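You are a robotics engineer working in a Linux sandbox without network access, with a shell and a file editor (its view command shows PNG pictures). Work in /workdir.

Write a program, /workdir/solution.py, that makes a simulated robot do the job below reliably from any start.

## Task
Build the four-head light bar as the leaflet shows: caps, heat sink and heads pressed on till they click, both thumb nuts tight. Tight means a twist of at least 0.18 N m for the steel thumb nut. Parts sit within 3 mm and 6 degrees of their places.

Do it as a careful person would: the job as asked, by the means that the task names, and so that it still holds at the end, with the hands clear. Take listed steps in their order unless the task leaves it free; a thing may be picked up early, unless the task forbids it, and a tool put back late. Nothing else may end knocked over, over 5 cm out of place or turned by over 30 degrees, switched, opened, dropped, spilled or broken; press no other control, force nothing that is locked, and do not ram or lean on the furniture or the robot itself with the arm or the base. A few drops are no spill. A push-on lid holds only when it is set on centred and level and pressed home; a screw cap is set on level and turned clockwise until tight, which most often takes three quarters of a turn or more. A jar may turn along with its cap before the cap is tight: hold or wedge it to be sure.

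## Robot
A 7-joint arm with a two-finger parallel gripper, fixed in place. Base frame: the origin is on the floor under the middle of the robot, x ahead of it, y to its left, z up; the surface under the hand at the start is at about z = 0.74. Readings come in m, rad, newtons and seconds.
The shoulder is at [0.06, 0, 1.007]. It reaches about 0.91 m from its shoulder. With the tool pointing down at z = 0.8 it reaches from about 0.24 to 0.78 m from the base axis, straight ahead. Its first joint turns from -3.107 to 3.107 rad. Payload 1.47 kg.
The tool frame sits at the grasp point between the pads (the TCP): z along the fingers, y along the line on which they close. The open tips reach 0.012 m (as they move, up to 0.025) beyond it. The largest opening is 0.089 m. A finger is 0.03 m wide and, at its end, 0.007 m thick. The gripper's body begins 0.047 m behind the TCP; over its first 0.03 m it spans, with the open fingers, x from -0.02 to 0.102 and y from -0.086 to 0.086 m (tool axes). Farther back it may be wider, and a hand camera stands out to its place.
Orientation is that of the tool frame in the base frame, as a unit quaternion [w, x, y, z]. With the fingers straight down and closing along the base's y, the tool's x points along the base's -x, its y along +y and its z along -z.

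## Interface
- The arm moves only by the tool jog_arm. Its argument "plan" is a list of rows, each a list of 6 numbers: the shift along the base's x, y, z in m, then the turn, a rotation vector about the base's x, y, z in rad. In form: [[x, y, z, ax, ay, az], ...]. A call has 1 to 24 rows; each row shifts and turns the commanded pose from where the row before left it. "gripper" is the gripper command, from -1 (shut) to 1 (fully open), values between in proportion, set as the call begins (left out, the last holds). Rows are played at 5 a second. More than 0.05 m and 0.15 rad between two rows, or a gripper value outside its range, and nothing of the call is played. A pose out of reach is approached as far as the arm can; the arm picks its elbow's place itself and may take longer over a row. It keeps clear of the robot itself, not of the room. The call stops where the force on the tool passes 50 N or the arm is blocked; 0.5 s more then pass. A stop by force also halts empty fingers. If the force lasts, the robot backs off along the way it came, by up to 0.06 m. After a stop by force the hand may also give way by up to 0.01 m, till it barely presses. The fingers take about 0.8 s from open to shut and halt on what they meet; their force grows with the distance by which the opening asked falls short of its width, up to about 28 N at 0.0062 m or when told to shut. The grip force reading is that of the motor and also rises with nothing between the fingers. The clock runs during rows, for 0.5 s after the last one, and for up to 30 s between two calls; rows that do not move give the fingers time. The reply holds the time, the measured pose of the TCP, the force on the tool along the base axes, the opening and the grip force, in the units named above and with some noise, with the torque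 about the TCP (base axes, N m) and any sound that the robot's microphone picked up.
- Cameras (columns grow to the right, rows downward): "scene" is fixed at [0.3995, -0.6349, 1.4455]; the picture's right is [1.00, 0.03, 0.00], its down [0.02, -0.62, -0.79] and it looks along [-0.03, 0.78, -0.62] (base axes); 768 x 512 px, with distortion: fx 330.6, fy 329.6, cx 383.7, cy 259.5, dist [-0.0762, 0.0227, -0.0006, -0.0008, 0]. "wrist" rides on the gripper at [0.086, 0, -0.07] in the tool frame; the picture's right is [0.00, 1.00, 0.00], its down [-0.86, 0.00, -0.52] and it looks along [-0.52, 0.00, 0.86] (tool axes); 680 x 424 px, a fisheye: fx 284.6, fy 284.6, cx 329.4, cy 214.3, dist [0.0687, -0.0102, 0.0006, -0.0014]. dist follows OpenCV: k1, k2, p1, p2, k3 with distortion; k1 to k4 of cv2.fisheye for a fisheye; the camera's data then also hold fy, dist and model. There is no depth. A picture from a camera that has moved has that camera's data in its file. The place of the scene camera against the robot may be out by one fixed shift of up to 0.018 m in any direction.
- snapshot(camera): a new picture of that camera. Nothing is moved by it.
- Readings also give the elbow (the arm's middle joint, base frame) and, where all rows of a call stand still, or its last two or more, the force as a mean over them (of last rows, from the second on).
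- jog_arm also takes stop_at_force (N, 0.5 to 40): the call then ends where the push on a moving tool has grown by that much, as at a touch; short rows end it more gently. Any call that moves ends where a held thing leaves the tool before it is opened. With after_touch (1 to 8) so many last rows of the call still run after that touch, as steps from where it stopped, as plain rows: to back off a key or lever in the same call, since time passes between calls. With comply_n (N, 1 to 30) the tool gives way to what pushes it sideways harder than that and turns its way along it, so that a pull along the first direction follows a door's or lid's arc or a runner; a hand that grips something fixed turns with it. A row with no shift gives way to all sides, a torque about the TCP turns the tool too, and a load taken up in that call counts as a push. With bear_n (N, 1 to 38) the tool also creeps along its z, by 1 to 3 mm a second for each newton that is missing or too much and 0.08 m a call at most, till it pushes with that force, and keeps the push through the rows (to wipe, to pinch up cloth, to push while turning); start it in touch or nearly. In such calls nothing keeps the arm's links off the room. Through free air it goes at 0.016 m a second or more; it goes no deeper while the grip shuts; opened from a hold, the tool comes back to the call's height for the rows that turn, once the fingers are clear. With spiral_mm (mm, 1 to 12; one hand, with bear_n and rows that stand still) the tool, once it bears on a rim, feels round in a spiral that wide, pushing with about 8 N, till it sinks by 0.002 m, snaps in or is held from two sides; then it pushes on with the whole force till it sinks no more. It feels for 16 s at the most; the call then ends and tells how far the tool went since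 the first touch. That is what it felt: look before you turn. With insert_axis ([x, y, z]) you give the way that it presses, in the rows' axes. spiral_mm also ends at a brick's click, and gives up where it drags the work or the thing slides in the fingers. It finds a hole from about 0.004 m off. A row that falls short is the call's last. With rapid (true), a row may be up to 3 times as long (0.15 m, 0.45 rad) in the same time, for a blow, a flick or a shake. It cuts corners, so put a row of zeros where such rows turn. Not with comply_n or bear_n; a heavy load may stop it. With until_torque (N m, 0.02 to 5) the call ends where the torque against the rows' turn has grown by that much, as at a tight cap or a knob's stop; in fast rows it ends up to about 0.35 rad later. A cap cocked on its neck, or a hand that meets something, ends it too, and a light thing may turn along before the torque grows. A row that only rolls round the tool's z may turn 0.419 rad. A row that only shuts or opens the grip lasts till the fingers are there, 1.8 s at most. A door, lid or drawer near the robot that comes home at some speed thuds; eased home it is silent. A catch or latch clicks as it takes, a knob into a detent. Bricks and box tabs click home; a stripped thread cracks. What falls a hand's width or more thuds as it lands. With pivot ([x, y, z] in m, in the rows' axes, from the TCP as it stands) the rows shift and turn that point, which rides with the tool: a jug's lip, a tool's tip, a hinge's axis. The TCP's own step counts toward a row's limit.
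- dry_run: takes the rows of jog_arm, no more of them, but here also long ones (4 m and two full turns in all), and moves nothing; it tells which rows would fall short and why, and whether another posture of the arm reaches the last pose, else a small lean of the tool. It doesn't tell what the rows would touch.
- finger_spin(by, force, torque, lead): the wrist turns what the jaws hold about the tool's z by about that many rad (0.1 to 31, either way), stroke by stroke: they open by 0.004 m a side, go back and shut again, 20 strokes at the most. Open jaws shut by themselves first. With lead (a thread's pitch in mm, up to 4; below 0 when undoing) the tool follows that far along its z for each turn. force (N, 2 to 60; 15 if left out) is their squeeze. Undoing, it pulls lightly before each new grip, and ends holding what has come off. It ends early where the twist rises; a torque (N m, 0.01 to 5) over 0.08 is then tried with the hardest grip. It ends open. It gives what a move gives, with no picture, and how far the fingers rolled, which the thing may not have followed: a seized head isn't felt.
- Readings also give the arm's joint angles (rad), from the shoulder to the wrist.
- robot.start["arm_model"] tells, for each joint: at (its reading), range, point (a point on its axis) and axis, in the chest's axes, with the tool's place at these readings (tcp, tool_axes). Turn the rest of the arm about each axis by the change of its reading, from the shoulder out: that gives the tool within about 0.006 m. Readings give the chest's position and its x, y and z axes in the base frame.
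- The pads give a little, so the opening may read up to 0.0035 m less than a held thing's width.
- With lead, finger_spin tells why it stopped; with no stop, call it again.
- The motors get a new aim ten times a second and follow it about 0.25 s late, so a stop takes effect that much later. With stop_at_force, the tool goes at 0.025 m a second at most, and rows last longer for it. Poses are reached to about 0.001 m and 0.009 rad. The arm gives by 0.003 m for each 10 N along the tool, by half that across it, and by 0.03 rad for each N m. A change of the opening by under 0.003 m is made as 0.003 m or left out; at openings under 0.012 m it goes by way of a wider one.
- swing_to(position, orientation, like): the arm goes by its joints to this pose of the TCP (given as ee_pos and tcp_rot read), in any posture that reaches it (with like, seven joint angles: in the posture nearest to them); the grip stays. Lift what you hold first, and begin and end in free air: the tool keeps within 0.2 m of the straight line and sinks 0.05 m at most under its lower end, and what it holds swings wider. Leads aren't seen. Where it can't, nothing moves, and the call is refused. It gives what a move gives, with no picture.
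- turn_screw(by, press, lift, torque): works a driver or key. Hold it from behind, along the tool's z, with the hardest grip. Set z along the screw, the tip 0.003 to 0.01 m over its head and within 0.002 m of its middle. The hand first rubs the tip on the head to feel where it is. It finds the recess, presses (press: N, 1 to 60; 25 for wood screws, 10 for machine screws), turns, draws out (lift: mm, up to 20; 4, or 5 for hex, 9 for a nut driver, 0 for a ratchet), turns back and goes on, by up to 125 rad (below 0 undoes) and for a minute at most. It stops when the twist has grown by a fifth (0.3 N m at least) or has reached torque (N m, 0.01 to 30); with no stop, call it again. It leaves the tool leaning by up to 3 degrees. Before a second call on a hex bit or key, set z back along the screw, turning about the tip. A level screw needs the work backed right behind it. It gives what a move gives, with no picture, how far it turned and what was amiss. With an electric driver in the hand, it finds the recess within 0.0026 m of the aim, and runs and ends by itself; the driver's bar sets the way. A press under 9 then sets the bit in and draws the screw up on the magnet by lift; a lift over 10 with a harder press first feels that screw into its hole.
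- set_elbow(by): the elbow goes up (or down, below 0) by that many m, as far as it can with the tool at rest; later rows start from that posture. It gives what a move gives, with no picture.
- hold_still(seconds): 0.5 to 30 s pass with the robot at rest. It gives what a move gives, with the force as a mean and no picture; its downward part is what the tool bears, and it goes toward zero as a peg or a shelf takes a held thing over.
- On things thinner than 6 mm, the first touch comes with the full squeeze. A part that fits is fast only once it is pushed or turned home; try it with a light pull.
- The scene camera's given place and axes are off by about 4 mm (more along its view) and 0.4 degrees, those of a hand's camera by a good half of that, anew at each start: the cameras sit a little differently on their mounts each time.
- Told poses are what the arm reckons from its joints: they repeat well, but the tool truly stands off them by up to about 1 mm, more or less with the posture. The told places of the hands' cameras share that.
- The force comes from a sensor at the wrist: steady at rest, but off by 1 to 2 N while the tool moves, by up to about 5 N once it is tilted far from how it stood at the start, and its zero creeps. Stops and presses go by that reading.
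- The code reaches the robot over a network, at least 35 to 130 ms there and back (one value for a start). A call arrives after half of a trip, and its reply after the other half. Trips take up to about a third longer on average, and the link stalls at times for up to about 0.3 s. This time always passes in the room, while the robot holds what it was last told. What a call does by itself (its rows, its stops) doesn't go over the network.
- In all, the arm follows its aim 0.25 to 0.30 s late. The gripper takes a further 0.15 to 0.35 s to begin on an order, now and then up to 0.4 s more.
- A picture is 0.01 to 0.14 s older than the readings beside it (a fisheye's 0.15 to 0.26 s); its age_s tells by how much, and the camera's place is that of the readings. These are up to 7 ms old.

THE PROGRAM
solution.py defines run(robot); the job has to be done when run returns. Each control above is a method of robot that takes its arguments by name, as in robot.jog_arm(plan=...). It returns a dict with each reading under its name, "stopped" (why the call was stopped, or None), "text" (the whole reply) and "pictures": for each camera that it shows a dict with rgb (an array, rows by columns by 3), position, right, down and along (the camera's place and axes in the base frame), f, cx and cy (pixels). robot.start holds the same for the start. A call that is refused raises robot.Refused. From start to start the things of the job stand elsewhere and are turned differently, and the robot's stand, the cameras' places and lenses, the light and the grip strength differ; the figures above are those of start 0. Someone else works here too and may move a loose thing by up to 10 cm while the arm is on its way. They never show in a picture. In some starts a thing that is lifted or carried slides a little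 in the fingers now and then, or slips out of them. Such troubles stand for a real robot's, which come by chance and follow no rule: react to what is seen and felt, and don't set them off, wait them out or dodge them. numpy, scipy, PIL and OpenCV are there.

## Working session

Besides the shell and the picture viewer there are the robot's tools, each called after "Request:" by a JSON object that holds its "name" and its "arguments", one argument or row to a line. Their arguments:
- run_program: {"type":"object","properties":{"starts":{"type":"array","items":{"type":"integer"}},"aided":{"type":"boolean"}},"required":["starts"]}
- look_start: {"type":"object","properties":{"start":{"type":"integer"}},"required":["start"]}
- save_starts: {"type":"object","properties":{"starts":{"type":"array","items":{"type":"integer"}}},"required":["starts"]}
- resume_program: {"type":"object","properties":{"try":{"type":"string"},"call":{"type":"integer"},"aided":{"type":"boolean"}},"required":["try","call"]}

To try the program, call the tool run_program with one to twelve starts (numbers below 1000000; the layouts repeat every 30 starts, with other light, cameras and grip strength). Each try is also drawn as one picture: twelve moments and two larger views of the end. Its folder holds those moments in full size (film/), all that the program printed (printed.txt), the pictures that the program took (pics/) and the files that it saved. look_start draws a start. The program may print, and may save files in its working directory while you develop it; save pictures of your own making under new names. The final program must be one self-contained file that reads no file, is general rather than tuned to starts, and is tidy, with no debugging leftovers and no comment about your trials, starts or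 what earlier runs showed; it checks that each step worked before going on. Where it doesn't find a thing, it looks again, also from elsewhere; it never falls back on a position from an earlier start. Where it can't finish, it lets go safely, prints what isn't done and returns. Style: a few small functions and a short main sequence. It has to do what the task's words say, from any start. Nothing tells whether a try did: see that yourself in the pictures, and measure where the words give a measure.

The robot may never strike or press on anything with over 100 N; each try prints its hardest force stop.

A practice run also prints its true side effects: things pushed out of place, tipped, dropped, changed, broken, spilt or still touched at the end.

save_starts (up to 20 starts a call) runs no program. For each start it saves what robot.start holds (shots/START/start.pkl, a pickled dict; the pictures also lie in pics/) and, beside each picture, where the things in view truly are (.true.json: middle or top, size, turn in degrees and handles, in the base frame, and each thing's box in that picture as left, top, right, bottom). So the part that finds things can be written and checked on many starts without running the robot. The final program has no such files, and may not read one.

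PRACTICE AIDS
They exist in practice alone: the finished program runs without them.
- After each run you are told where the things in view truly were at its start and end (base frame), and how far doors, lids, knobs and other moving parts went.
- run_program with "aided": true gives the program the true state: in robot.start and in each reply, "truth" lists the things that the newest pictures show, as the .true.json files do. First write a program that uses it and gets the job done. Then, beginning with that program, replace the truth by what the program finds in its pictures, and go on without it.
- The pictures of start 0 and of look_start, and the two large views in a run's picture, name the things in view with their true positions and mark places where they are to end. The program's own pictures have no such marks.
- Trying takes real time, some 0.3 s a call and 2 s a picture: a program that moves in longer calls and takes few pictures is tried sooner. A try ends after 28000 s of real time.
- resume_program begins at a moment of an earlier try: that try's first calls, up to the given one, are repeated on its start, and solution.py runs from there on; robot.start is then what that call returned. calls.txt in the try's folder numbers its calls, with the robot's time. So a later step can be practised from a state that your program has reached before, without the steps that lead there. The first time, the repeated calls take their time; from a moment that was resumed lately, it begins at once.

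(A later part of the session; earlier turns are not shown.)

View /workdir/tmp/l.png

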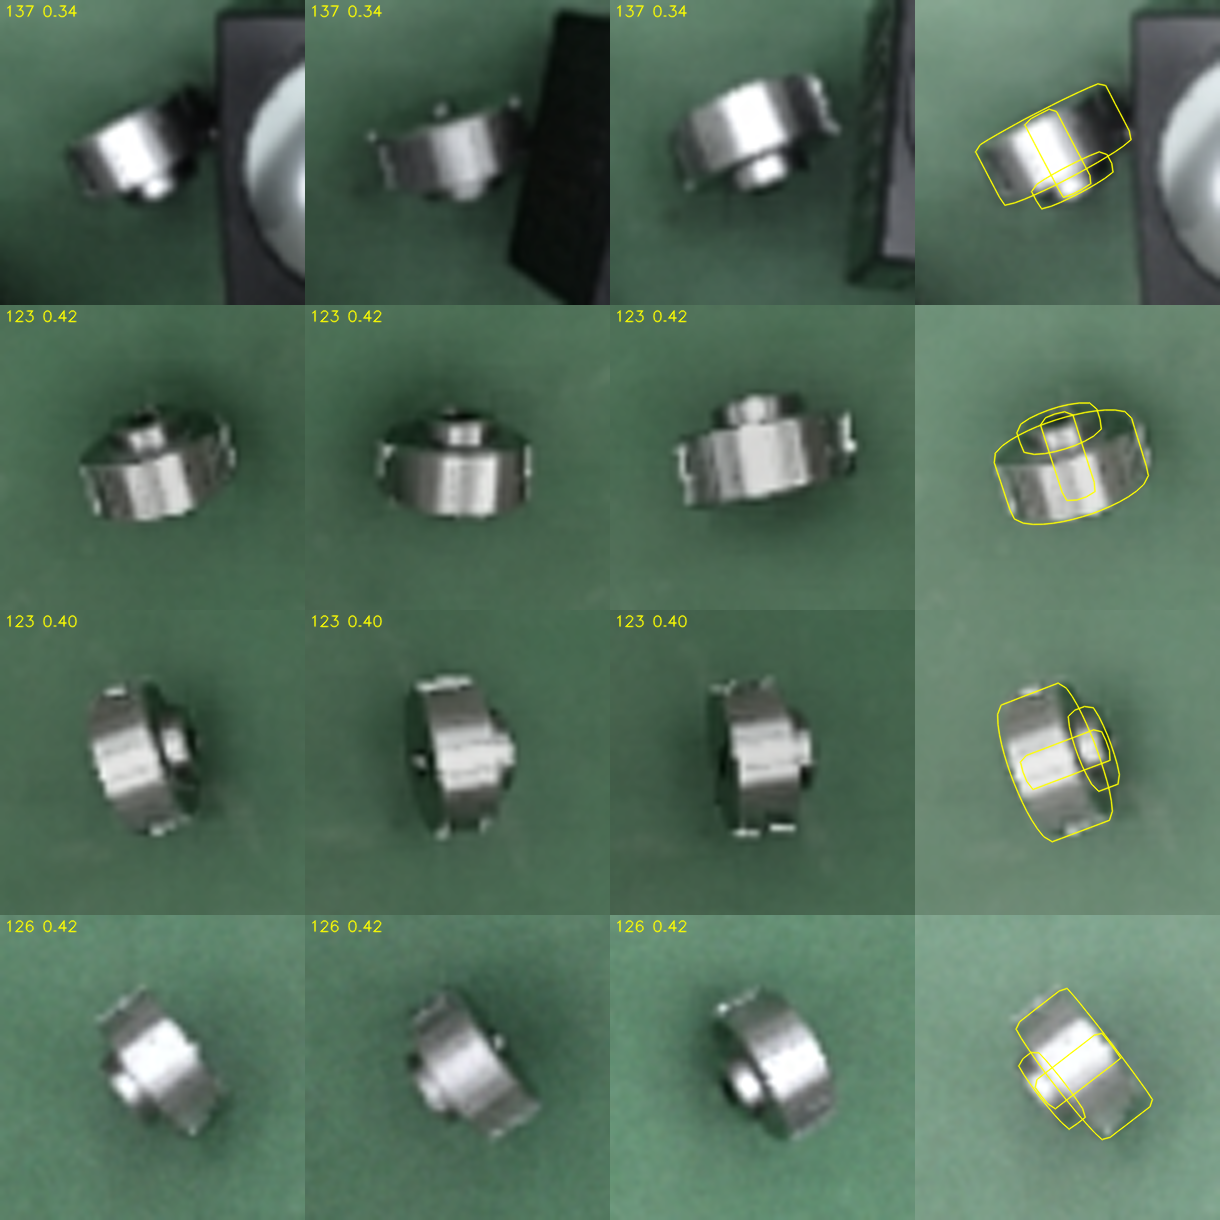

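```bash
cd /workdir && ls src tmp && wc -l src/* && cat tmp/build.sh
```

```text
src:
a_geom.py
b_view.py
c_arm.py
d_models.py
e_find.py
f_stray.py
g_plan.py
h_work.py

tmp:
bars.pkl
base.py
build.sh
cal21.pkl
cam.py
case_123_-101.pkl
case_123_-154.pkl
case_126_-78.pkl
case_129_-63.pkl
case_129_-83.pkl
case_132_-82.pkl
case_132_83.pkl
case_133_17.pkl
case_133_172.pkl
d0.py
d1.py
d2.py
d3.py
d4.py
d5.py
d6.py
d7.py
dev.py
dims.pkl
dims.py
drops.py
e1.py
e2.py
e3.py
e4.py
e5.py
exp_drop.py
exp_rec.py
found30.pkl
found32.pkl
found35.pkl
found37.pkl
found38.pkl
found41.pkl
found42.pkl
found45.pkl
found47.pkl
found54.pkl
found58.pkl
found59.pkl
l.png
l0.png
l1.png
l2.png
l3.png
l4.png
l42.png
l5.png
lib.py
m1.py
m_parts.py
m_phys.py
m_scene0.png
m_scene1.png
m_survey.py
m_wrist0.png
m_wrist1.png
mont.py
o1.txt
o2.txt
p1.py
p2.py
p3.py
p4.py
pfit.py
q1.py
q2.py
q3.py
q4.py
rec.sh
s1.py
s10.py
s11.py
s12.py
s13.py
s14.py
s15.py
s16.py
s2.py
s3.py
shapes.py
show.sh
src_v1
src_v2
src_v3
state16.pkl
sumlog.py
sv30.pkl
sv32.pkl
sv35.pkl
sv37.pkl
sv38.pkl
sv41.pkl
sv42.pkl
sv45.pkl
sv47.pkl
sv54.pkl
sv58.pkl
sv59.pkl
t1.py
t2.py
t3.py
t4.py
t5.py
t6.py
tab.py
tri1.py
v1.py
v2.py
v3.py
   95 src/a_geom.py
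  177 src/b_view.py
  196 src/c_arm.py
  210 src/d_models.py
  214 src/e_find.py
  185 src/f_stray.py
  290 src/g_plan.py
  435 src/h_work.py
 1802 total
#!/bin/bash
# build.sh dev [resume_state] | build.sh final
cd /workdir
if [ "$1" = final ]; then cat src/[a-y]_*.py | grep -v '#DEV$' > solution.py
else cat src/[a-y]_*.py tmp/dev.py > solution.py; [ -n "$2" ] && echo "RESUME='$2'" >> solution.py; fi
python -c "import ast;ast.parse(open('/workdir/solution.py').read())"
```

```bash
cd /workdir && cat src/a_geom* src/b_view* src/c_arm*
```

```text
import heapq
import itertools
import math
from collections import Counter
from dataclasses import dataclass, field, replace
from functools import cached_property, lru_cache

import cv2
import numpy as np
from scipy import ndimage
from scipy.spatial import ConvexHull
from scipy.spatial.transform import Rotation

MM = 0.001
TURN = 2 * math.pi
UP = np.array([0.0, 0.0, 1.0])
FINGERS_DOWN = np.diag([-1.0, 1.0, -1.0, 1.0])


class Trouble(Exception):
    """A step did not work out."""


# ---------------------------------------------------------------- geometry

def pose(xyz=(0, 0, 0), turn=(0, 0, 0)):
    """A 4x4 pose from a place and a rotation vector."""
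    T = np.eye(4)
    T[:3, :3] = cv2.Rodrigues(np.array(turn, float))[0]
    T[:3, 3] = xyz
    return T


def upright(xyz, yaw):
    return pose(xyz, (0, 0, yaw))


def shifted(T, shift):
    return pose(shift) @ T


def turned_about(point, turn):
    return pose(point, turn) @ pose(-np.asarray(point))


def inverse(T):
    return np.linalg.inv(T)


def apply(T, points):
    return np.asarray(points) @ T[:3, :3].T + T[:3, 3]


def yaw_of(T):
    return math.atan2(T[1, 0], T[0, 0])


def lean_of(T):
    return math.acos(min(1.0, abs(T[2, 2])))


def turn_between(A, B):
    return Rotation.from_matrix(B[:3, :3] @ A[:3, :3].T).as_rotvec()


def wrap(angle, period=TURN):
    return (angle + period / 2) % period - period / 2


def norm(v):
    return float(np.linalg.norm(v))


def apart(a, b):
    """The level distance between two points."""
    return math.hypot(a[0] - b[0], a[1] - b[1])


def prism(corners, z0, z1):
    """The vertices, in m, of an upright convex prism that is given in mm."""
    return MM * np.array([(x, y, z) for z in sorted({z0, z1}) for x, y in corners], float)


def cylinder(diameter, z0, z1, x=0.0, y=0.0, sides=32):
    angles = np.arange(sides) * TURN / sides
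    return prism(diameter / 2 * np.c_[np.cos(angles), np.sin(angles)] + (x, y), z0, z1)


def box(length, width, z0, z1, x=0.0, y=0.0, bevel=0.0):
    a, b = length / 2, width / 2
    corners = {(sx * (a - dx) + x, sy * (b - dy) + y)
               for sx in (-1, 1) for sy in (-1, 1) for dx, dy in ((bevel, 0), (0, bevel))}
    return prism(sorted(corners), z0, z1)


# ---------------------------------------------------------------- pictures

class View:
    """A picture from the wrist's fisheye camera, with the pose that it was taken from."""

    def __init__(self, picture, mount=np.eye(4), in_front=()):
        self.told = np.eye(4)
        self.told[:3] = np.c_[picture["right"], picture["down"], picture["along"],
                              picture["position"]]
        self.focal = np.array([picture["f"], picture["fy"]])
        self.middle = np.array([picture["cx"], picture["cy"]])
        self.dist = picture["dist"]
        self.rgb = picture["rgb"]
        self.size = np.array(self.rgb.shape[1::-1])
        self.remount(mount)
        self.free = self.lit_area() & ~self.mask_of(in_front, grow=4)

    def remount(self, mount):
        self.pose = self.told @ mount
        self.eye = self.pose[:3, 3]

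    def lit_area(self):
        u, v = np.meshgrid(*[np.arange(n) for n in self.size])
        inside = (np.minimum(u, v) > 2) & (u < self.size[0] - 3) & (v < self.size[1] - 3)
        return inside & (np.hypot(u - self.size[0] / 2, v - self.size[1] / 2) < 0.46 * self.size[0])

    def stretch(self, angle):
        k, a2 = self.dist, angle * angle
        return 1 + a2 * (k[0] + a2 * (k[1] + a2 * (k[2] + a2 * k[3])))

    def project(self, points):
        local = (points - self.eye) @ self.pose[:3, :3]
        off = np.hypot(local[..., 0], local[..., 1]) + 1e-12
        angle = np.minimum(np.arctan2(off, local[..., 2]), 1.6)
        return local[..., :2] * (angle * self.stretch(angle) / off)[..., None] * self.focal + self.middle

    def clarity(self, points):
        """Greater for points that are seen from near by and from straight above."""
        rel = self.eye - points
        square = (rel * rel).sum(-1)
        return np.maximum(rel[..., 2], 0) ** 4 / square ** 3

    @cached_property
    def channels(self):
        r, g, b = cv2.split(cv2.GaussianBlur(self.rgb.astype(np.float32), (0, 0), 0.7))
        return dict(bright=(r + g + b) / 3, dark=-(r + g + b) / 3, blue=1.5 * (b - r), brown=r - b,
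                    red=r - g, grey=r + b - 2 * g)

    @cached_property
    def stuff(self):
        """Images from 0 to 1 of what is wood, and of what is neither wood nor the green bench."""
        level = np.log(cv2.GaussianBlur(self.rgb.astype(np.float32), (0, 0), 0.7) + 12)
        tint = level[..., 1:2] - level[..., ::2]
        green = self.free & (tint.sum(-1) > 0.35) & (tint.min(-1) > 0) & (level[..., 1] > 4)
        if green.sum() < 500:
            return dict.fromkeys(("wood", "part"), np.full(green.shape, np.nan))
        bench = np.median(tint[green], 0)
        wood = np.clip(((tint - bench) @ (-1, 1) - 0.3) / 0.2, 0, 1)
        other_tint = (np.linalg.norm(tint - bench, axis=-1) / norm(bench) - 0.3) / 0.4
        darker = (np.median(level[..., 1][green]) - level[..., 1] - 0.6) / 0.3
        return dict(wood=wood, part=np.clip(np.maximum(other_tint, darker), 0, 1) * (1 - wood))

    @cached_property
    def lines(self):
        """The picture's thinned edges as complex numbers: their clearness, at twice their direction."""
        level = np.log(cv2.GaussianBlur(self.rgb.astype(np.float32), (0, 0), 0.8) + 40)
        slopes = cv2.Sobel(level, -1, 1, 0) + 1j * cv2.Sobel(level, -1, 0, 1)
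        doubled = (slopes ** 2).sum(-1)
        steep, across = np.sqrt(abs(doubled)), np.angle(doubled) / 2
        step = np.stack([np.cos(across), np.sin(across)], -1)
        pixels = np.stack(np.meshgrid(*map(np.arange, self.size)), -1)
        ridge = (steep >= self.sample(steep, pixels + step)) & (steep >= self.sample(steep, pixels - step))
        clear = np.clip(steep / max(0.35, 3 * np.median(steep[self.free])) - 0.7, 0, 1)
        return -np.exp(2j * across) * clear * ridge * self.free

    def sample(self, image, pixels):
        return ndimage.map_coordinates(image, [pixels[..., 1], pixels[..., 0]], order=1,
                                       output=np.float32)

    def sees(self, points):
        return self.sample(self.free.view(np.uint8), self.project(points)) > 0.99

    def outline(self, solid, step=2.0):
        """Points on a convex solid's silhouette, their pixels and outward directions there."""
        rel = solid - self.eye
        axes = FINGERS_DOWN[:3, :3] if rel[:, 2].max() < -0.02 else self.pose[:3, :3]
        local = rel @ axes
        flat = (local[:, :2] / np.maximum(local[:, 2:], 1e-3)).astype(np.float32)
        ring = solid[cv2.convexHull(flat, returnPoints=False)[:, 0]]
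        ring = np.vstack([ring, ring[:1]])
        run = np.r_[0, np.cumsum(np.linalg.norm(np.diff(self.project(ring), axis=0), axis=1))]
        marks = np.linspace(0, run[-1], int(np.clip(run[-1] / step, 12, 300)), endpoint=False)
        points = np.stack([np.interp(marks, run, ring[:, i]) for i in range(3)], 1)
        pixels = self.project(points)
        along = np.roll(pixels, -1, 0) - np.roll(pixels, 1, 0)
        outward = along[:, ::-1] * (1, -1) / (np.linalg.norm(along, axis=1, keepdims=True) + 1e-9)
        return points, pixels, outward

    def paint(self, outlines, grow=0):
        mask = np.zeros(self.size[::-1], np.uint8)
        for pixels in outlines:
            cv2.fillPoly(mask, [np.round(pixels * 8).astype(np.int32)], 1, shift=3)
        if grow:
            mask = cv2.dilate(mask, np.ones((2 * grow + 1,) * 2, np.uint8))
        return mask > 0

    def mask_of(self, solids, grow=0):
        return self.paint([self.outline(solid)[1] for solid in solids], grow)


@dataclass
class Patch:
    """Convex solids whose common outline is stronger in one colour channel than what surrounds it."""
    channel: str
    solids: list
    hidden_by: list = field(default_factory=list)
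    weight: float = 1.0


@dataclass
class Edges:
    """Points of a model's outline, in its frame, with the pixels at which a picture shows them."""
    view: View
    points: np.ndarray
    pixels: np.ndarray
    outward: np.ndarray
    strength: np.ndarray
    weight: np.ndarray
    bloom: np.ndarray

    def misses(self, T, bloom=0.0):
        shown = self.view.project(apply(T, self.points))
        return ((shown - self.pixels) * self.outward).sum(1) + bloom * self.bloom


def strongest_step(view, image, pixels, outward, reach):
    """Where the image falls most steeply along each outward direction, and how clearly."""
    steps = np.arange(-reach - 1, reach + 1.01, 0.5)
    values = view.sample(image, pixels[:, None] + steps[:, None] * outward[:, None])
    fall = values[:, :-2] - values[:, 2:]
    steps = steps[1:-1]
    best = (fall * np.exp(-0.5 * (steps / reach) ** 2))[:, 1:-1].argmax(1) + 1
    before, peak, after = (fall[np.arange(len(best)), best + i] for i in (-1, 0, 1))
    bend = np.minimum(before - 2 * peak + after, -1e-3)
    offset = steps[best] + 0.5 * np.clip(0.5 * (before - after) / bend, -2, 2)
    return pixels + offset[:, None] * outward, np.clip((peak - 3) / 9, 0, 1)


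def find_edges(view, patches, T, reach, hidden):
    rows = []
    for patch in patches:
        outlines = [view.outline(apply(T, solid)) for solid in patch.solids]
        points, pixels, outward = (np.concatenate(part) for part in zip(*outlines))
        closed = hidden | view.mask_of([apply(T, s) for s in patch.hidden_by], grow=2)
        covered = closed | view.paint([o[1] for o in outlines])
        keep = view.sample((~closed).view(np.uint8), pixels) > 0.99
        keep &= view.sample((~covered).view(np.uint8), pixels + 2.5 * outward) > 0.5
        found, strength = strongest_step(view, view.channels[patch.channel], pixels[keep],
                                         outward[keep], reach)
        bloom = {"bright": 1.0, "dark": -1.0}.get(patch.channel, 0.0)
        rows.append((apply(inverse(T), points[keep]), found, outward[keep], strength,
                     np.full(len(found), patch.weight), np.full(len(found), bloom)))
    return Edges(view, *(np.concatenate(part) for part in zip(*rows)))


def solve(misses, weights, spread, scale):
    """Robust least squares for small corrections, each expected within its spread of zero."""
    x = np.zeros(len(spread))
    base = misses(x)
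    slopes = np.stack([(misses(1e-3 * s * e) - base) / 1e-3
                       for s, e in zip(spread, np.eye(len(x)))], 1)
    for _ in range(8):
        weight = weights / (1 + ((base + slopes @ x) / scale) ** 2) ** 2
        x = np.linalg.solve(slopes.T * weight @ slopes + np.eye(len(x)), -slopes.T * weight @ base)
    return x * spread


# ---------------------------------------------------------------- the arm

MAX_GAP = 0.089
STILL = [0.0] * 6
# Width, thickness and the stretch from the tip, in mm, of the pieces of a finger and its links.
FINGER = ((30, 7.5, 0, 6), (30, 15.3, 6, 41), (31, 20, 41, 46), (31, 26, 46, 52), (31, 42, 52, 100))
FINGER_AS_SEEN = ((31, 7.5, 0, 14), (31, 13, 12, 42), (26, 24, 42, 54), (24, 42, 54, 95))
PALM = [box(58, 104, -77, -47, x=9), box(76, 104, -170, -77), box(84, 84, -290, -170),
        box(80, 44, -125, -47, x=62)]
PALM_AS_SEEN = [box(44, 104, -60, -47), box(76, 104, -80, -60)]


def tip_depth(gap):
    """How far the finger tips reach beyond the TCP at this opening."""
    return math.sqrt(0.055 ** 2 - (gap / 2 - 0.009) ** 2) - 0.030


def fingers(pieces, gap, play=0.0):
    """Boxes round the fingers in the tool frame, over all that they sweep if they open by play."""
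    tip, half, play = tip_depth(gap) / MM, gap / 2 / MM, play / MM
    return [box(wide, thick + play, tip - high, tip - low, y=side * (half + (thick + play) / 2))
            for side in (-1, 1) for wide, thick, low, high in pieces]


def skin(solid, spacing=0.0045):
    """Points all over the faces of the box round a solid."""
    low, high = solid.min(0), solid.max(0)
    axes = [np.linspace(a, b, math.ceil((b - a) / spacing) + 1) for a, b in zip(low, high)]
    points = np.stack(np.meshgrid(*axes), -1).reshape(-1, 3)
    return points[((points == low) | (points == high)).any(1)]


@lru_cache(maxsize=32)
def hand_points(gap, play=0.0):
    return np.vstack([skin(s) for s in fingers(FINGER, gap, play)] + [skin(s, 0.008) for s in PALM])


def step_between(A, B):
    return np.r_[B[:3, 3] - A[:3, 3], turn_between(A, B)]


def pointing_down(xyz, yaw, lean=0.0):
    """A tool pose with the camera on the side that yaw gives, the fingers leaning toward it."""
    return upright(xyz, yaw + math.pi) @ FINGERS_DOWN @ pose(turn=(0, lean, 0))


class Arm:
    """The robot's readings and its moves, by poses instead of rows."""

    def __init__(self, robot):
        self.robot = robot
        self.model = robot.start["arm_model"]
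        self.chest = np.array(robot.start["chest position"])
        self.shoulder = self.chest + self.model["point"][1]
        self.mount = np.eye(4)
        self.clicks = 0
        self.read(robot.start)
        self.camera = inverse(self.tool) @ self.view(robot.start).told

    def read(self, reply):
        w, x, y, z = reply["tcp_rot"]
        self.tool = pose(reply["ee_pos"], Rotation.from_quat([x, y, z, w]).as_rotvec())
        self.joints = np.array(reply["joint angles"])
        self.gap = reply["finger_gap"]
        self.clicks += str(reply.get("heard")).count("snap")
        return reply

    @property
    def tcp(self):
        return self.tool[:3, 3]

    def forward(self, joints):
        """The tool's pose at these joint angles, and a point on each joint's axis with that axis."""
        T, lines = np.eye(4), []
        for angle, at, point, axis in zip(joints, *(self.model[k] for k in ("at", "point", "axis"))):
            point, axis = self.chest + point, np.array(axis)
            lines.append((apply(T, point), T[:3, :3] @ axis))
            T = T @ turned_about(point, axis * (angle - at))
        home = pose(self.chest + self.model["tcp"])
        home[:3, :3] = np.transpose(self.model["tool_axes"])
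        return T @ home, *np.transpose(lines, (1, 0, 2))

    def forearm(self, joints):
        """Points under the links from the elbow to the hand."""
        elbow, _, wrist, flange = self.forward(joints)[1][3:]
        spine = np.vstack([np.linspace(elbow, wrist, 16), np.linspace(wrist, flange, 6)])
        return (spine[:, None] + np.vstack([cylinder(90, -25, -25, sides=12), cylinder(40, -48, -48, sides=6)])).reshape(-1, 3)

    def polar(self, T):
        """Bearing and distance from the shoulder's axis, height, lean and roll of a tool pose."""
        x, y, _ = T[:3, 3] - self.shoulder
        bearing = math.atan2(y, x)
        local = upright((0, 0, 0), -bearing) @ T
        axis = np.cross(-UP, local[:3, 2])
        lean = axis * lean_of(T) / max(norm(axis), 1e-9)
        roll = yaw_of(pose(turn=-lean) @ local)
        return np.array([bearing, math.hypot(x, y), T[2, 3], lean[0], lean[1], roll])

    def from_polar(self, bearing, distance, z, lean_x=0.0, lean_y=0.0, roll=0.0):
        return (upright(self.shoulder * (1, 1, 0), bearing) @ pose((distance, 0, z), (lean_x, lean_y, 0))
                @ pointing_down((0, 0, 0), roll))

    def posture(self, T):
        """Joint angles with the elbow up that reach T with some reserve, or None."""
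        if not 0.25 < norm(apply(T, (0, 0, -0.27)) - self.shoulder) < 0.82:
            return None
        bearing, *_, roll = self.polar(T)
        joints, free = np.array([bearing, 0.5, 0, 1.5, 0, 1.0, -roll]), [0, 1, 3, 4, 5, 6]
        for _ in range(20):
            now, points, axes = self.forward(joints)
            miss = step_between(now, T)
            if norm(miss) < 5e-4:
                low, high = np.transpose(self.model["range"])
                fits = np.all((joints > low + 0.15) & (joints < high - 0.15))
                return joints if fits and joints[3] > 0.68 else None
            J = np.c_[np.cross(axes, now[:3, 3] - points), axes][free].T
            joints[free] += np.clip(np.linalg.solve(J.T @ J + 1e-4 * np.eye(6), J.T @ miss), -0.4, 0.4)
        return None

    def jog(self, rows, gap=None, **options):
        """Play the rows. Gives the reason if they were stopped."""
        if gap is not None:
            options["gripper"] = float(np.clip(2 * gap / MAX_GAP - 1, -1, 1))
        for first in range(0, len(rows), 24):
            plan = [[float(v) for v in row] for row in rows[first:first + 24]]
            stopped = self.read(self.robot.jog_arm(plan=plan, **options))["stopped"]
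            if stopped:
                return stopped
        return None

    def follow(self, path, step, **options):
        """Move along path(0..1), easing in and out."""
        def rows(count):
            poses = [path(0.5 * t + 0.25 - 0.25 * math.cos(math.pi * t))
                     for t in np.linspace(0, 1, count + 1)]
            return np.array([step_between(a, b) for a, b in zip(poses, poses[1:])])
        probe = 16 * rows(16)
        need = max(np.linalg.norm(probe[:, :3], axis=1).max() / step,
                   np.linalg.norm(probe[:, 3:], axis=1).max() / 0.14)
        return self.jog(rows(math.ceil(need + 1e-6)), **options)

    def through(self, poses, step):
        """Move through these poses without a halt."""
        rows = []
        for a, b in zip([self.tool, *poses], poses):
            row = step_between(a, b)
            count = math.ceil(max(norm(row[:3]) / step, norm(row[3:]) / 0.14, 1))
            rows += [row / count] * count
        return self.jog(rows)

    def line_to(self, goal, step=0.03, **options):
        start = self.tool
        shift, turn = goal[:3, 3] - start[:3, 3], turn_between(start, goal)
        return self.follow(lambda t: shifted(turned_about(start[:3, 3], t * turn) @ start, t * shift),
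                           step, **options)

    def rise(self, height, step=0.03, **options):
        return self.line_to(shifted(self.tool, height * UP), step, **options)

    def sink(self, depth, force, step=0.002):
        """Go straight down till the push has grown by force."""
        count = max(1, math.ceil(depth / step))
        return self.jog([[0, 0, -depth / count, 0, 0, 0]] * count, stop_at_force=force)

    def swing_to(self, goal):
        """Go to the goal by the joints, or else round the shoulder."""
        x, y, z, w = Rotation.from_matrix(goal[:3, :3]).as_quat()
        joints = self.posture(goal)
        if joints is None:
            raise Trouble("a place is out of reach")
        try:
            stopped = self.read(self.robot.swing_to(position=goal[:3, 3].tolist(), orientation=[w, x, y, z],
                                                    like=joints.tolist()))["stopped"]
        except self.robot.Refused:
            start, end = self.polar(self.tool), self.polar(goal)
            stopped = self.follow(lambda t: self.from_polar(*(start + t * (end - start))), 0.04)
        if stopped and norm(self.tcp - goal[:3, 3]) > 0.01:
            raise Trouble(f"the arm was stopped on its way: {stopped}")

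    def set_gap(self, gap):
        self.jog([STILL], gap=gap)

    def aimed_at(self, target, yaw, lean, distance):
        """The tool pose that has the target in the middle of the picture."""
        T = pointing_down((0, 0, 0), yaw, lean)
        return shifted(T, target - apply(T @ self.camera, (0, 0, distance)))

    def view(self, reply):
        hand = fingers(FINGER_AS_SEEN, self.gap) + PALM_AS_SEEN
        return View(reply["pictures"]["wrist"], self.mount, [apply(self.tool, s) for s in hand])

    def look(self, gap=None):
        self.jog([STILL], gap=gap)
        return self.view(self.robot.snapshot(camera="wrist"))
```

```bash
cd /workdir && cat src/d_models* src/e_find*
```

```text
# ---------------------------------------------------------------- the kit
# Sizes are in mm. A part's frame has its origin under its middle. The bar's x runs along it and
# its y toward its back.

@dataclass(frozen=True)
class Grip:
    """Ways to hold a part. The yaw is the side that the hand's camera is on."""
    width: float
    tip: float = 0              # the fingers' lowest corner over the part's foot
    yaws: tuple = (0,)
    leans: tuple = (0,)
    shifts: tuple = (0,)        # of the fingers toward the camera's side
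    skews: tuple = (0,)         # turns by which closing fingers bring the part square to them
    play: float = 7             # room for each finger as it comes down
    corner: float = 12          # how far toward their lower corner leaning fingers hold it

    def pose(self, yaw, lean=0.0, shift=0.0):
        """The tool's pose in the part's frame."""
        along = min(self.corner, 40 * abs(lean))
        height = self.tip + (15 - along) * abs(math.sin(lean))
        return (upright((0, 0, 0), yaw) @ pointing_down((MM * shift, 0, MM * height), 0, lean)
                @ pose((MM * along * np.sign(lean), 0, -tip_depth(self.width * MM))))

    @property
    def points(self):
        return hand_points(self.width * MM, self.play * MM)

    @property
    def open_gap(self):
        return (self.width + 2 * self.play) * MM


@dataclass
class Seat:
    """Where parts of a kind go on the bar, with the heights of their foot on the way in."""
    places: list
    rim: float                  # it touches nothing above this
    entered: float              # it is in its guides below this
    home: float
    press: tuple = None         # the opening with which finger tips press on it, and its height there
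    yaw: float = 0.0
    clicks: bool = False
    thread: float = 0.0         # how much further it is screwed down


@dataclass(eq=False)
class Kind:
    """A sort of thing."""
    name: str
    solids: list
    look: list
    face: list = ()             # the flat shapes that it shows from above
    period: float = 0.0         # the turn after which it looks the same; 0 if it is round
    seat: Seat = None
    grips: list = ()            # in which it can be fitted
    other_grips: list = ()      # in which it can be put somewhere handier
    shape: list = ()            # its solids in more detail, each with how light it is
    core: np.ndarray = None     # the solid by which it can be held however it lies, if not its first
    reaches: tuple = (5, 3, 2)  # how many pixels away its edges are sought, round by round
    stuff: str = "part"

    def __post_init__(self):
        corners = np.vstack(self.solids)
        self.middle = (corners.min(0) + corners.max(0)) / 2
        self.size = norm(np.ptp(corners, axis=0))
        self.core = self.solids[0] if self.core is None else self.core


@dataclass(eq=False)
class Thing:
    kind: Kind
    pose: np.ndarray
    astray: bool = False        # it isn't known to stand upright on the bench

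    @property
    def solids(self):
        return [apply(self.pose, solid) for solid in self.kind.solids]

    @property
    def middle(self):
        return apply(self.pose, self.kind.middle)


def solids_of(things):
    return [solid for thing in things for solid in thing.solids]


def turns(count, first=0.0):
    return tuple(first + TURN * i / count for i in range(count))


BENCH_Z = 0.74
PLATE_TOP, BLOCK_TOP, POST_TOP, STUD_TOP, SCREW_TOP = 40.0, 85.0, 104.5, 79.0, 102.0
POSTS = [(x, 0) for x in (-155.3, -51.8, 51.8, 155.3)]
BAYS = [(x, 0) for x in (-103.55, 103.55)]
STUDS = [(x, y) for x, _ in BAYS for y in (37.0, -37.0)]
SCREWS = [(x, 0) for x in (-208.0, 208.0)]
LEANS = (0, 0.15, -0.15, 0.3, -0.3, 0.45, -0.45, 0.6, 0.7, 0.8, 0.9, 1.0)
SKEWS = (0.3, -0.3, 0.55, -0.55)
ANY = turns(24)

POST_SOLIDS = [box(13.2, 13.2, PLATE_TOP, POST_TOP, *at, bevel=1) for at in POSTS]
DARK_SOLIDS = (POST_SOLIDS + [cylinder(29.2, PLATE_TOP, 45.8, *at) for at in POSTS]
               + [box(44.3, 100.6, PLATE_TOP, BLOCK_TOP, x, bevel=1.5) for x in (-212.5, 212.5)])
FLANGE = [(sx * x, sy * y) for x, y in ((46, 8), (26, 22)) for sx in (-1, 1) for sy in (-1, 1)]
CONNECTORS = [box(8, 56, 1.6, 12.3, x) for x in (-21, 21)]
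RED_BLOCK = box(18, 8, 1.6, 11.4, -8, 36)
CAPACITORS = box(22, 9, 1.6, 12, 9.5, -35)
PINS = [(5.5 * i, 5.5 * j) for i in range(-2, 3) for j in range(-2, 3)]
FAN = box(38, 38, 52.5, 71.5)

BAR = Kind("bar",
           [box(470, 102, 0, PLATE_TOP), *DARK_SOLIDS,
            *[cylinder(3.5, PLATE_TOP, STUD_TOP, *at, sides=6) for at in STUDS],
            *[cylinder(6, BLOCK_TOP, SCREW_TOP, *at, sides=8) for at in SCREWS]],
           [Patch("dark", DARK_SOLIDS)])

STRIP = Kind("peg strip", [box(160, 36, 0, 6), box(126, 3, 6, 15)],
             [Patch("brown", [box(160, 36, 0, 6)])], [box(160, 36, 6, 6)], TURN / 2, stuff="wood")

LEAFLET = Kind("leaflet", [box(420, 200 - 10 * i, 0, 22 + 17.3 * i, y=100 + 5 * i) for i in range(15)],
               [Patch("bright", [np.vstack([box(420, 0, 4.5, 4.5), box(420, 0, 261.7, 261.7, y=148.5)])])],
               [box(420, 140, 4, 4, y=70)], TURN)

SLEEVE = Kind("sleeve", [cylinder(15, 0, 27.5)],
              [Patch("bright", [cylinder(14.9, 0, 27.4)]), Patch("dark", [cylinder(4, 27.4, 27.4)])],
              [cylinder(15, 27, 27)], 0,
              Seat(STUDS, rim=79.5, entered=75, home=40, press=(7, 27.5)),
              [Grip(15, 13, ANY), Grip(15, 13, ANY, shifts=(0, 9, -9), play=3.5)],
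              [Grip(15, 10, ANY, LEANS), Grip(15, 19, ANY, LEANS, play=4, corner=15)],
              [(cylinder(14.9, 0, 27.4), 1), (cylinder(4, -0.1, 27.5), 0.4)])

MOTOR = Kind("motor", [box(42, 42, 0, 27.5), prism(FLANGE, 27.5, 30), cylinder(13, 30, 34.6)],
             [Patch("bright", [prism(FLANGE, 30, 30)]),
              Patch("dark", [cylinder(4.2, 30, 30, x) for x in (-37, 37)]
                    + [cylinder(5.3, 30.1, 30.1, x, y) for x in (-18, 18) for y in (-15, 15)])],
             [prism(FLANGE, 30, 30)], TURN / 2,
             Seat(BAYS, rim=52, entered=47.5, home=40.2, press=(0, 34.6), yaw=TURN / 4),
             [Grip(44, 23, turns(2), play=6)],
             [Grip(44, 14, turns(2), LEANS), Grip(44, 14, turns(2), LEANS, skews=SKEWS, play=20),
              Grip(13, 29.5, ANY, LEANS, play=5, corner=15)],
             [(box(42, 42, 0, 27.5), 1), (prism(FLANGE, 27.5, 30), 1), (cylinder(13, 30, 34.6), 1),
              (cylinder(25, 29, 30.1), 0.6), *[(cylinder(4.2, 27.4, 30.1, x), 0.3) for x in (-37, 37)]],
             core=box(42, 44, 0, 34.6))

CAP = Kind("cap", [cylinder(14, 0, 13.5)], [Patch("blue", [cylinder(13.7, 0, 11.9)])],
           [cylinder(14, 9, 9)], 0,
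           Seat(STUDS, rim=79.5, entered=75, home=70, press=(0, 13.5), clicks=True),
           [Grip(14, 4, ANY), Grip(14, 4, ANY, shifts=(0, 9, -9), play=3.5)],
           [Grip(14, 2, ANY, LEANS, corner=14), Grip(14, 7, ANY, LEANS, play=3.5, corner=15)],
           [(np.vstack([cylinder(13.8, 0, 11.6), cylinder(9.5, 13.5, 13.5)]), 1),
            (cylinder(4.5, -0.1, 5), 0.3)])

BOARD = Kind("board", [box(50, 88, 0, 1.6), box(30, 30, 1.6, 8), RED_BLOCK, CAPACITORS, *CONNECTORS],
             [Patch("red", [RED_BLOCK], weight=5),
              Patch("bright", CONNECTORS, [RED_BLOCK, CAPACITORS]),
              Patch("dark", [box(24.5, 24.5, 8, 8)], CONNECTORS),
              Patch("dark", [box(50, 87.6, 0, 1.6)], [RED_BLOCK, CAPACITORS, *CONNECTORS])],
             [box(50, 56, 8, 8), CAPACITORS], TURN,
             Seat([(0, 0)], rim=56, entered=49.3, home=47.7, press=(0, 8)),
             [Grip(50, 3, (TURN / 4,), shifts=(-22,))],
             [Grip(50, 2.2, turns(2, TURN / 4), LEANS),
              Grip(50, 2.2, turns(2, TURN / 4), LEANS, skews=SKEWS, play=19),
              Grip(79.5, 2.8, turns(2), LEANS, play=4.5)],
             [(box(50, 87.6, 0, 1.6), 0.35), (box(30, 30, 1.6, 8), 0.5), (RED_BLOCK, 0.6),
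              *[(connector, 1) for connector in CONNECTORS]],
             core=box(50, 56, 0, 12.3))

SINK = Kind("heat sink", [box(24, 24, 0, 17.5)],
            [Patch("bright", [box(1.9, 1.9, 17.3, 17.3, *at) for at in PINS])],
            [box(24, 24, 8, 8)], TURN / 4,
            Seat([(0, 0)], rim=56.5, entered=54.5, home=52, press=(0, 17.5), clicks=True),
            [Grip(24, 10.5, turns(4)), Grip(24, 10.5, turns(4), shifts=(0, 8, -8), play=3.5)],
            [Grip(24, 2, turns(4), LEANS), Grip(24, 8, turns(4), LEANS, skews=SKEWS, play=9)],
            [(box(24, 24, 0, 3), 0.8), *[(box(2, 2, 3, 17.3, *at), 1) for at in PINS]],
            reaches=(3, 2, 2))

COVER = Kind("cover", [box(470, 111, 0, 52.5), FAN],
             [Patch("grey", [box(469.5, 110.8, 52.5, 52.5)]),
              Patch("dark", [cylinder(22.5, 52.5, 52.5, *at) for at in POSTS], [FAN]),
              Patch("bright", [box(2.1, 29.6, 71, 71, 5.2 * i - 13) for i in range(6)])],
             [box(470, 111, 52.5, 52.5)], TURN / 2,
             Seat([(0, 0)], rim=87, entered=41, home=36.3, press=(0, 71.5)),
             [Grip(38, 55.5, turns(2, TURN / 4), (0, 0.1, 0.2, 0.3, 0.4, 0.5))], [],
             [(box(470, 111, 0, 52.5), 1), (FAN, 1),
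              *[(cylinder(22.5, 50, 52.6, *at), 0.3) for at in POSTS]])

NUT = Kind("thumb nut", [cylinder(26.5, 0, 14.7)],
           [Patch("bright", [cylinder(26.2, 14.7, 14.7)]), Patch("dark", [cylinder(6.1, 14.7, 14.7)])],
           [cylinder(26, 14.7, 14.7)], 0,
           Seat(SCREWS, rim=102.5, entered=98.5, home=96, press=(0, 14.7), thread=6.3),
           [Grip(25.5, 4, ANY), Grip(25.5, 4, ANY, shifts=(0, 8, -8), play=3.5)],
           [Grip(25.5, 2, ANY, LEANS, corner=14), Grip(25.5, 8, ANY, LEANS, play=3.5, corner=15)],
           [(cylinder(26, 3.7, 14.7), 1), (cylinder(15, 0, 3.7), 1), (cylinder(6.1, -0.1, 14.8), 0.2)])

HEAD = Kind("head", [box(50, 50, 0, 44), cylinder(46, 44, 50)],
            [Patch("dark", [box(49.6, 49.6, 0, 43.5, bevel=1), cylinder(46, 43.5, 47.5)]),
             Patch("bright", [cylinder(39.4, 46.4, 46.4)])],
            [box(50, 50, 43, 43)], TURN / 4,
            Seat(POSTS, rim=105.5, entered=101, home=92.2, press=(0, 50), clicks=True),
            [Grip(50, 22, turns(4)), Grip(50, 22, turns(4), play=3.5)],
            [Grip(50, 18, turns(4), LEANS), Grip(50, 18, turns(4), LEANS, skews=SKEWS, play=18)],
            [(box(49.8, 49.8, 0, 43.5), 0.3), (cylinder(46, 43.5, 47.5), 0.3),
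             (cylinder(39.4, 45, 47.6), 1), (box(16, 16, -0.1, 5), 0.2)],
            core=box(50, 50, 0, 50))

PARTS = (SLEEVE, MOTOR, CAP, BOARD, SINK, COVER, NUT, HEAD)     # in the leaflet's order
SMALL_PARTS = [kind for kind in PARTS if kind is not COVER]


# ---------------------------------------------------------------- finding things

AREA = np.array([(-0.68, -0.26), (0.68, 0.46)])     # the part of the bench round the bar


def nudged(T, x, frame):
    """T shifted by x[:3] and turned by x[3:6], both in the given frame."""
    return frame @ pose(x[:3], x[3:6]) @ inverse(frame) @ T


def fit(views, look, T, spread, reaches, hidden_by=(), frame=None):
    """Move T till the model's outline lies on the pictures' edges. Also gives the share that does.

    spread tells how far T is likely to be off along and about the axes of frame (else level ones)."""
    frame = pose(T[:3, 3]) if frame is None else frame
    spread = np.r_[np.maximum(spread, 1e-7), 0.3]
    hidden = [~view.free | view.mask_of(hidden_by, grow=3) for view in views]
    for reach in reaches:
        edges = [find_edges(view, look, T, reach, mask) for view, mask in zip(views, hidden)]
        strength = np.concatenate([e.strength for e in edges])
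        if len(strength) < 12:
            return T, 0.0

        def misses(x):
            return np.concatenate([e.misses(nudged(T, x, frame), x[6]) for e in edges])

        x = solve(misses, strength, spread, max(0.8, reach / 2))
        share = np.average(strength * (np.abs(misses(x)) < 0.9), weights=np.concatenate([e.weight for e in edges]))
        T = nudged(T, x, frame)
    return T, share


def calibrate(views, bar, mount):
    """The bar's pose and the camera's true seat on the hand, from pictures of the bar."""
    spread = np.r_[[0.004] * 3, 1e-7, 1e-7, 0.01, [0.003] * 3, [0.005] * 3, 0.3]
    for reach in (8, 5, 3, 2, 2):
        edges = [find_edges(view, BAR.look, bar, reach, ~view.free) for view in views]

        def misses(x):
            for view in views:
                view.remount(mount @ pose(x[6:9], x[9:12]))
            return np.concatenate([e.misses(nudged(bar, x, bar), x[12]) for e in edges])

        x = solve(misses, np.concatenate([e.strength for e in edges]), spread, max(0.8, reach / 2))
        misses(x)
        bar, mount = nudged(bar, x, bar), mount @ pose(x[6:9], x[9:12])
    return bar, mount


class Chart:
    """A level grid of square cells, on which pictures are laid out as seen from above."""

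    def __init__(self, frame, area, cell):
        self.frame, self.low, self.cell = frame, np.array(area[0]), cell
        x, y = np.meshgrid(*[np.arange(a + 1.5 * cell, b, 4 * cell) for a, b in zip(*area)])
        self.nodes = apply(frame, np.stack([x, y, 0 * x], -1))

    def spread(self, values):
        return cv2.resize(values.astype(np.float32), None, fx=4, fy=4)

    def lay(self, view, image, height):
        """The image at that height over the chart, with NaN where the picture doesn't show it."""
        return cv2.remap(np.where(view.free, image, np.nan).astype(np.float32),
                         self.spread(view.project(self.nodes + height * UP)), None,
                         cv2.INTER_LINEAR, borderValue=np.nan)

    def filled(self, views, stuff, height):
        """From 0 to 1 for each cell: how well the pictures agree that something is at that height."""
        seen = np.array([self.lay(view, view.stuff[stuff], height) for view in views])
        weight = np.isfinite(seen) * [self.spread(view.clarity(self.nodes + height * UP)) for view in views]
        weight /= weight.max(0) + 1e-9
        bare = 1 - np.nan_to_num(seen)
        usual = (bare * weight).sum(0) / (weight.sum(0) + 1e-9)
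        most = np.maximum(usual, (bare * np.minimum(1, 4 * weight)).max(0))
        return (1 - (usual + most) / 2).astype(np.float32)

    def place(self, row, column, yaw=0.0):
        return self.frame @ upright([*(self.low + self.cell * np.array([column, row])), 0], yaw)

    def stencil(self, solids, yaw, radius):
        """The solids' footprints, turned by yaw, on a square of cells round their origin."""
        half = math.ceil(radius / self.cell)
        out = np.zeros((2 * half + 1,) * 2, np.uint8)
        for solid in solids:
            corners = apply(upright((0, 0, 0), yaw), solid)[:, :2] / self.cell + half
            cv2.fillConvexPoly(out, cv2.convexHull(np.round(corners * 16).astype(np.int32)), 1, shift=4)
        return out.astype(np.float32)


class Relief:
    """How high some solids, grown by a margin, stand over the bench, in cells of 1 mm."""
    LOW, SHAPE = np.array([-0.85, -0.35]), (1000, 1700)

    def __init__(self, bar, solids, margin=0.0):
        self.to_bar = inverse(bar)
        self.heights = np.zeros(self.SHAPE, np.float32)
        for solid in sorted((apply(self.to_bar, s) for s in solids), key=lambda s: s[:, 2].max()):
            ring = cv2.convexHull(np.round((solid[:, :2] - self.LOW) / MM).astype(np.int32))
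            top = float(solid[:, 2].max() + min(margin / 4, 0.003))
            cv2.fillConvexPoly(self.heights, ring, top)
            cv2.polylines(self.heights, [ring], True, top, max(1, round(2 * margin / MM)))

    def gaps(self, points):
        """How far each point could sink before it meets something."""
        local = apply(self.to_bar, points)
        cells = np.clip(np.round((local[:, :2] - self.LOW) / MM).astype(int), 0, np.array(self.SHAPE[::-1]) - 1)
        return local[:, 2] - self.heights[cells[:, 1], cells[:, 0]]

    def headroom(self, points):
        return float(self.gaps(points).min())

    def hides(self, point, eye):
        return self.headroom(np.linspace(point, eye, 100)) < 0


def spot_bar(view):
    """The bar's rough pose in an overview: a light plate with dark posts between dark blocks."""
    chart = Chart(upright((0, 0, BENCH_Z), 0), ((-0.2, -0.95), (1.15, 0.95)), 0.004)
    light = np.nan_to_num(np.log(chart.lay(view, view.channels["bright"], 0.045) + 20), nan=4.3)
    found = []
    for yaw in np.radians(np.arange(-180, 0, 2.5)):
        plate, dark, near = (chart.stencil(solids, yaw, 0.27) for solids in (
            [box(380, 100, 0, 0)], DARK_SOLIDS, [box(500, 130, 0, 0)]))
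        pattern = plate * (1 - dark) - 2 * dark
        score = cv2.filter2D(light, -1, near * (pattern - pattern.sum() / near.sum()))
        found.append((score.max(), chart.place(*np.unravel_index(score.argmax(), score.shape), yaw)))
    rough = max(found, key=lambda f: f[0])[1]
    return fit([view], BAR.look, rough, [0.01, 0.01, 0.003, 0, 0, 0.05], (8, 5, 3, 2))


def radius_of(solids):
    return max(np.linalg.norm(solid[:, :2], axis=1).max() for solid in solids)


def footprints(views, kind, bar):
    """Poses at which the pictures show this shape with bare bench round it, each with its score."""
    radius = radius_of(kind.face)
    chart = Chart(bar, AREA, 0.002 if radius < 0.06 else 0.004)
    filled = chart.filled(views, kind.stuff, kind.face[0][0, 2])
    best, best_yaw = np.zeros_like(filled), np.zeros_like(filled)
    for yaw in np.linspace(0, kind.period, int(kind.period * radius / chart.cell / 2) + 1, endpoint=False):
        inside = chart.stencil(kind.face, yaw, radius + 3 * chart.cell)
        around = cv2.dilate(inside, cv2.getStructuringElement(cv2.MORPH_ELLIPSE, (5, 5))) - inside
        score = cv2.filter2D(filled, -1, inside / inside.sum() - around / around.sum())
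        best_yaw[score > best] = yaw
        best = np.maximum(best, score)
    peaks = np.argwhere((best > 0.35) & (best == ndimage.maximum_filter(best, int(radius / chart.cell) | 1)))
    return [(best[r, c], chart.place(r, c, best_yaw[r, c])) for r, c in peaks]


def refit(thing, views, reaches):
    """The thing as these pictures show it on its support, and the share of its outline that is seen."""
    turn = 0.003 / radius_of(thing.kind.solids) if thing.kind.period else 0
    T, share = fit(views, thing.kind.look, thing.pose, [0.003, 0.003, 0, 0, 0, turn], reaches)
    return Thing(thing.kind, T), share


def overlap(a, b):
    """Whether the footprints of two things cover much of each other. Things may stand on the strip."""
    if (a.kind is STRIP) != (b.kind is STRIP):
        return False
    rings = [cv2.convexHull(np.vstack(t.solids)[:, :2].astype(np.float32) / np.float32(MM)) for t in (a, b)]
    return cv2.intersectConvexConvex(*rings)[0] > 0.3 * min(map(cv2.contourArea, rings))


def supported(thing, known):
    """The thing lifted onto the strip if it stands within its outline."""
    for strip in (other for other in known if other.kind is STRIP):
        x, y, _ = apply(inverse(strip.pose), thing.middle)
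        if abs(x) < 0.08 and abs(y) < 0.018:
            return Thing(thing.kind, shifted(thing.pose, 0.006 * UP))
    return thing


def guesses(views, kind, bar, known):
    """Things of this kind that may be on the bench, each with how well the pictures bear it out."""
    relief = Relief(bar, solids_of(known))
    big, middle = radius_of(kind.face) > 0.06, kind.face[0].mean(0)
    ways = [pose()] + [turned_about(middle, math.pi * UP)] * (kind.period == TURN)
    for (score, T), way in itertools.product(footprints(views, kind, bar), ways):
        thing = supported(Thing(kind, T @ way), known)
        top = apply(T, middle + 0.01 * UP)
        clear = [v for v in views if v.sees(top[None])[0] and not relief.hides(top, v.eye)]
        best = sorted(clear, key=lambda v: -v.clarity(top))[:5 if big else 3]
        if best and best[0].clarity(top) > 2 and not any(overlap(thing, other) for other in known):
            thing, share = refit(thing, best, (8, 5, 3, 2) if big else kind.reaches)
            thing.q = (round(float(score), 2), round(float(share), 2))  #DEV
            if share > 0.35 and score + share > 1.0:
                yield score + share, thing


def detect(views, bar, known):
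    """The things that the pictures show on the bench, beside the known ones."""
    def wanted(kind):
        count = len(kind.seat.places) if kind.seat else 1
        return sum(thing.kind is kind for thing in known + found) < count

    found = []
    for kinds in ((COVER, LEAFLET, STRIP), SMALL_PARTS):
        ranked = [guess for kind in filter(wanted, kinds) for guess in guesses(views, kind, bar, known + found)]
        for _, thing in sorted(ranked, key=lambda guess: -guess[0]):
            if wanted(thing.kind) and not any(overlap(thing, other) for other in found):
                found.append(thing)
    return found


def bench_outline(views, bar):
    """A convex outline, in the base frame, round all of the bench that the pictures show bare."""
    chart = Chart(bar, AREA, 0.004)
    bare = chart.filled(views, "part", 0) + chart.filled(views, "wood", 0) < 0.2
    cells = cv2.convexHull(np.argwhere(ndimage.binary_opening(bare, iterations=3)).astype(np.int32))
    return np.array([chart.place(*cell)[:2, 3] for cell in cells[:, 0]], np.float32)
```

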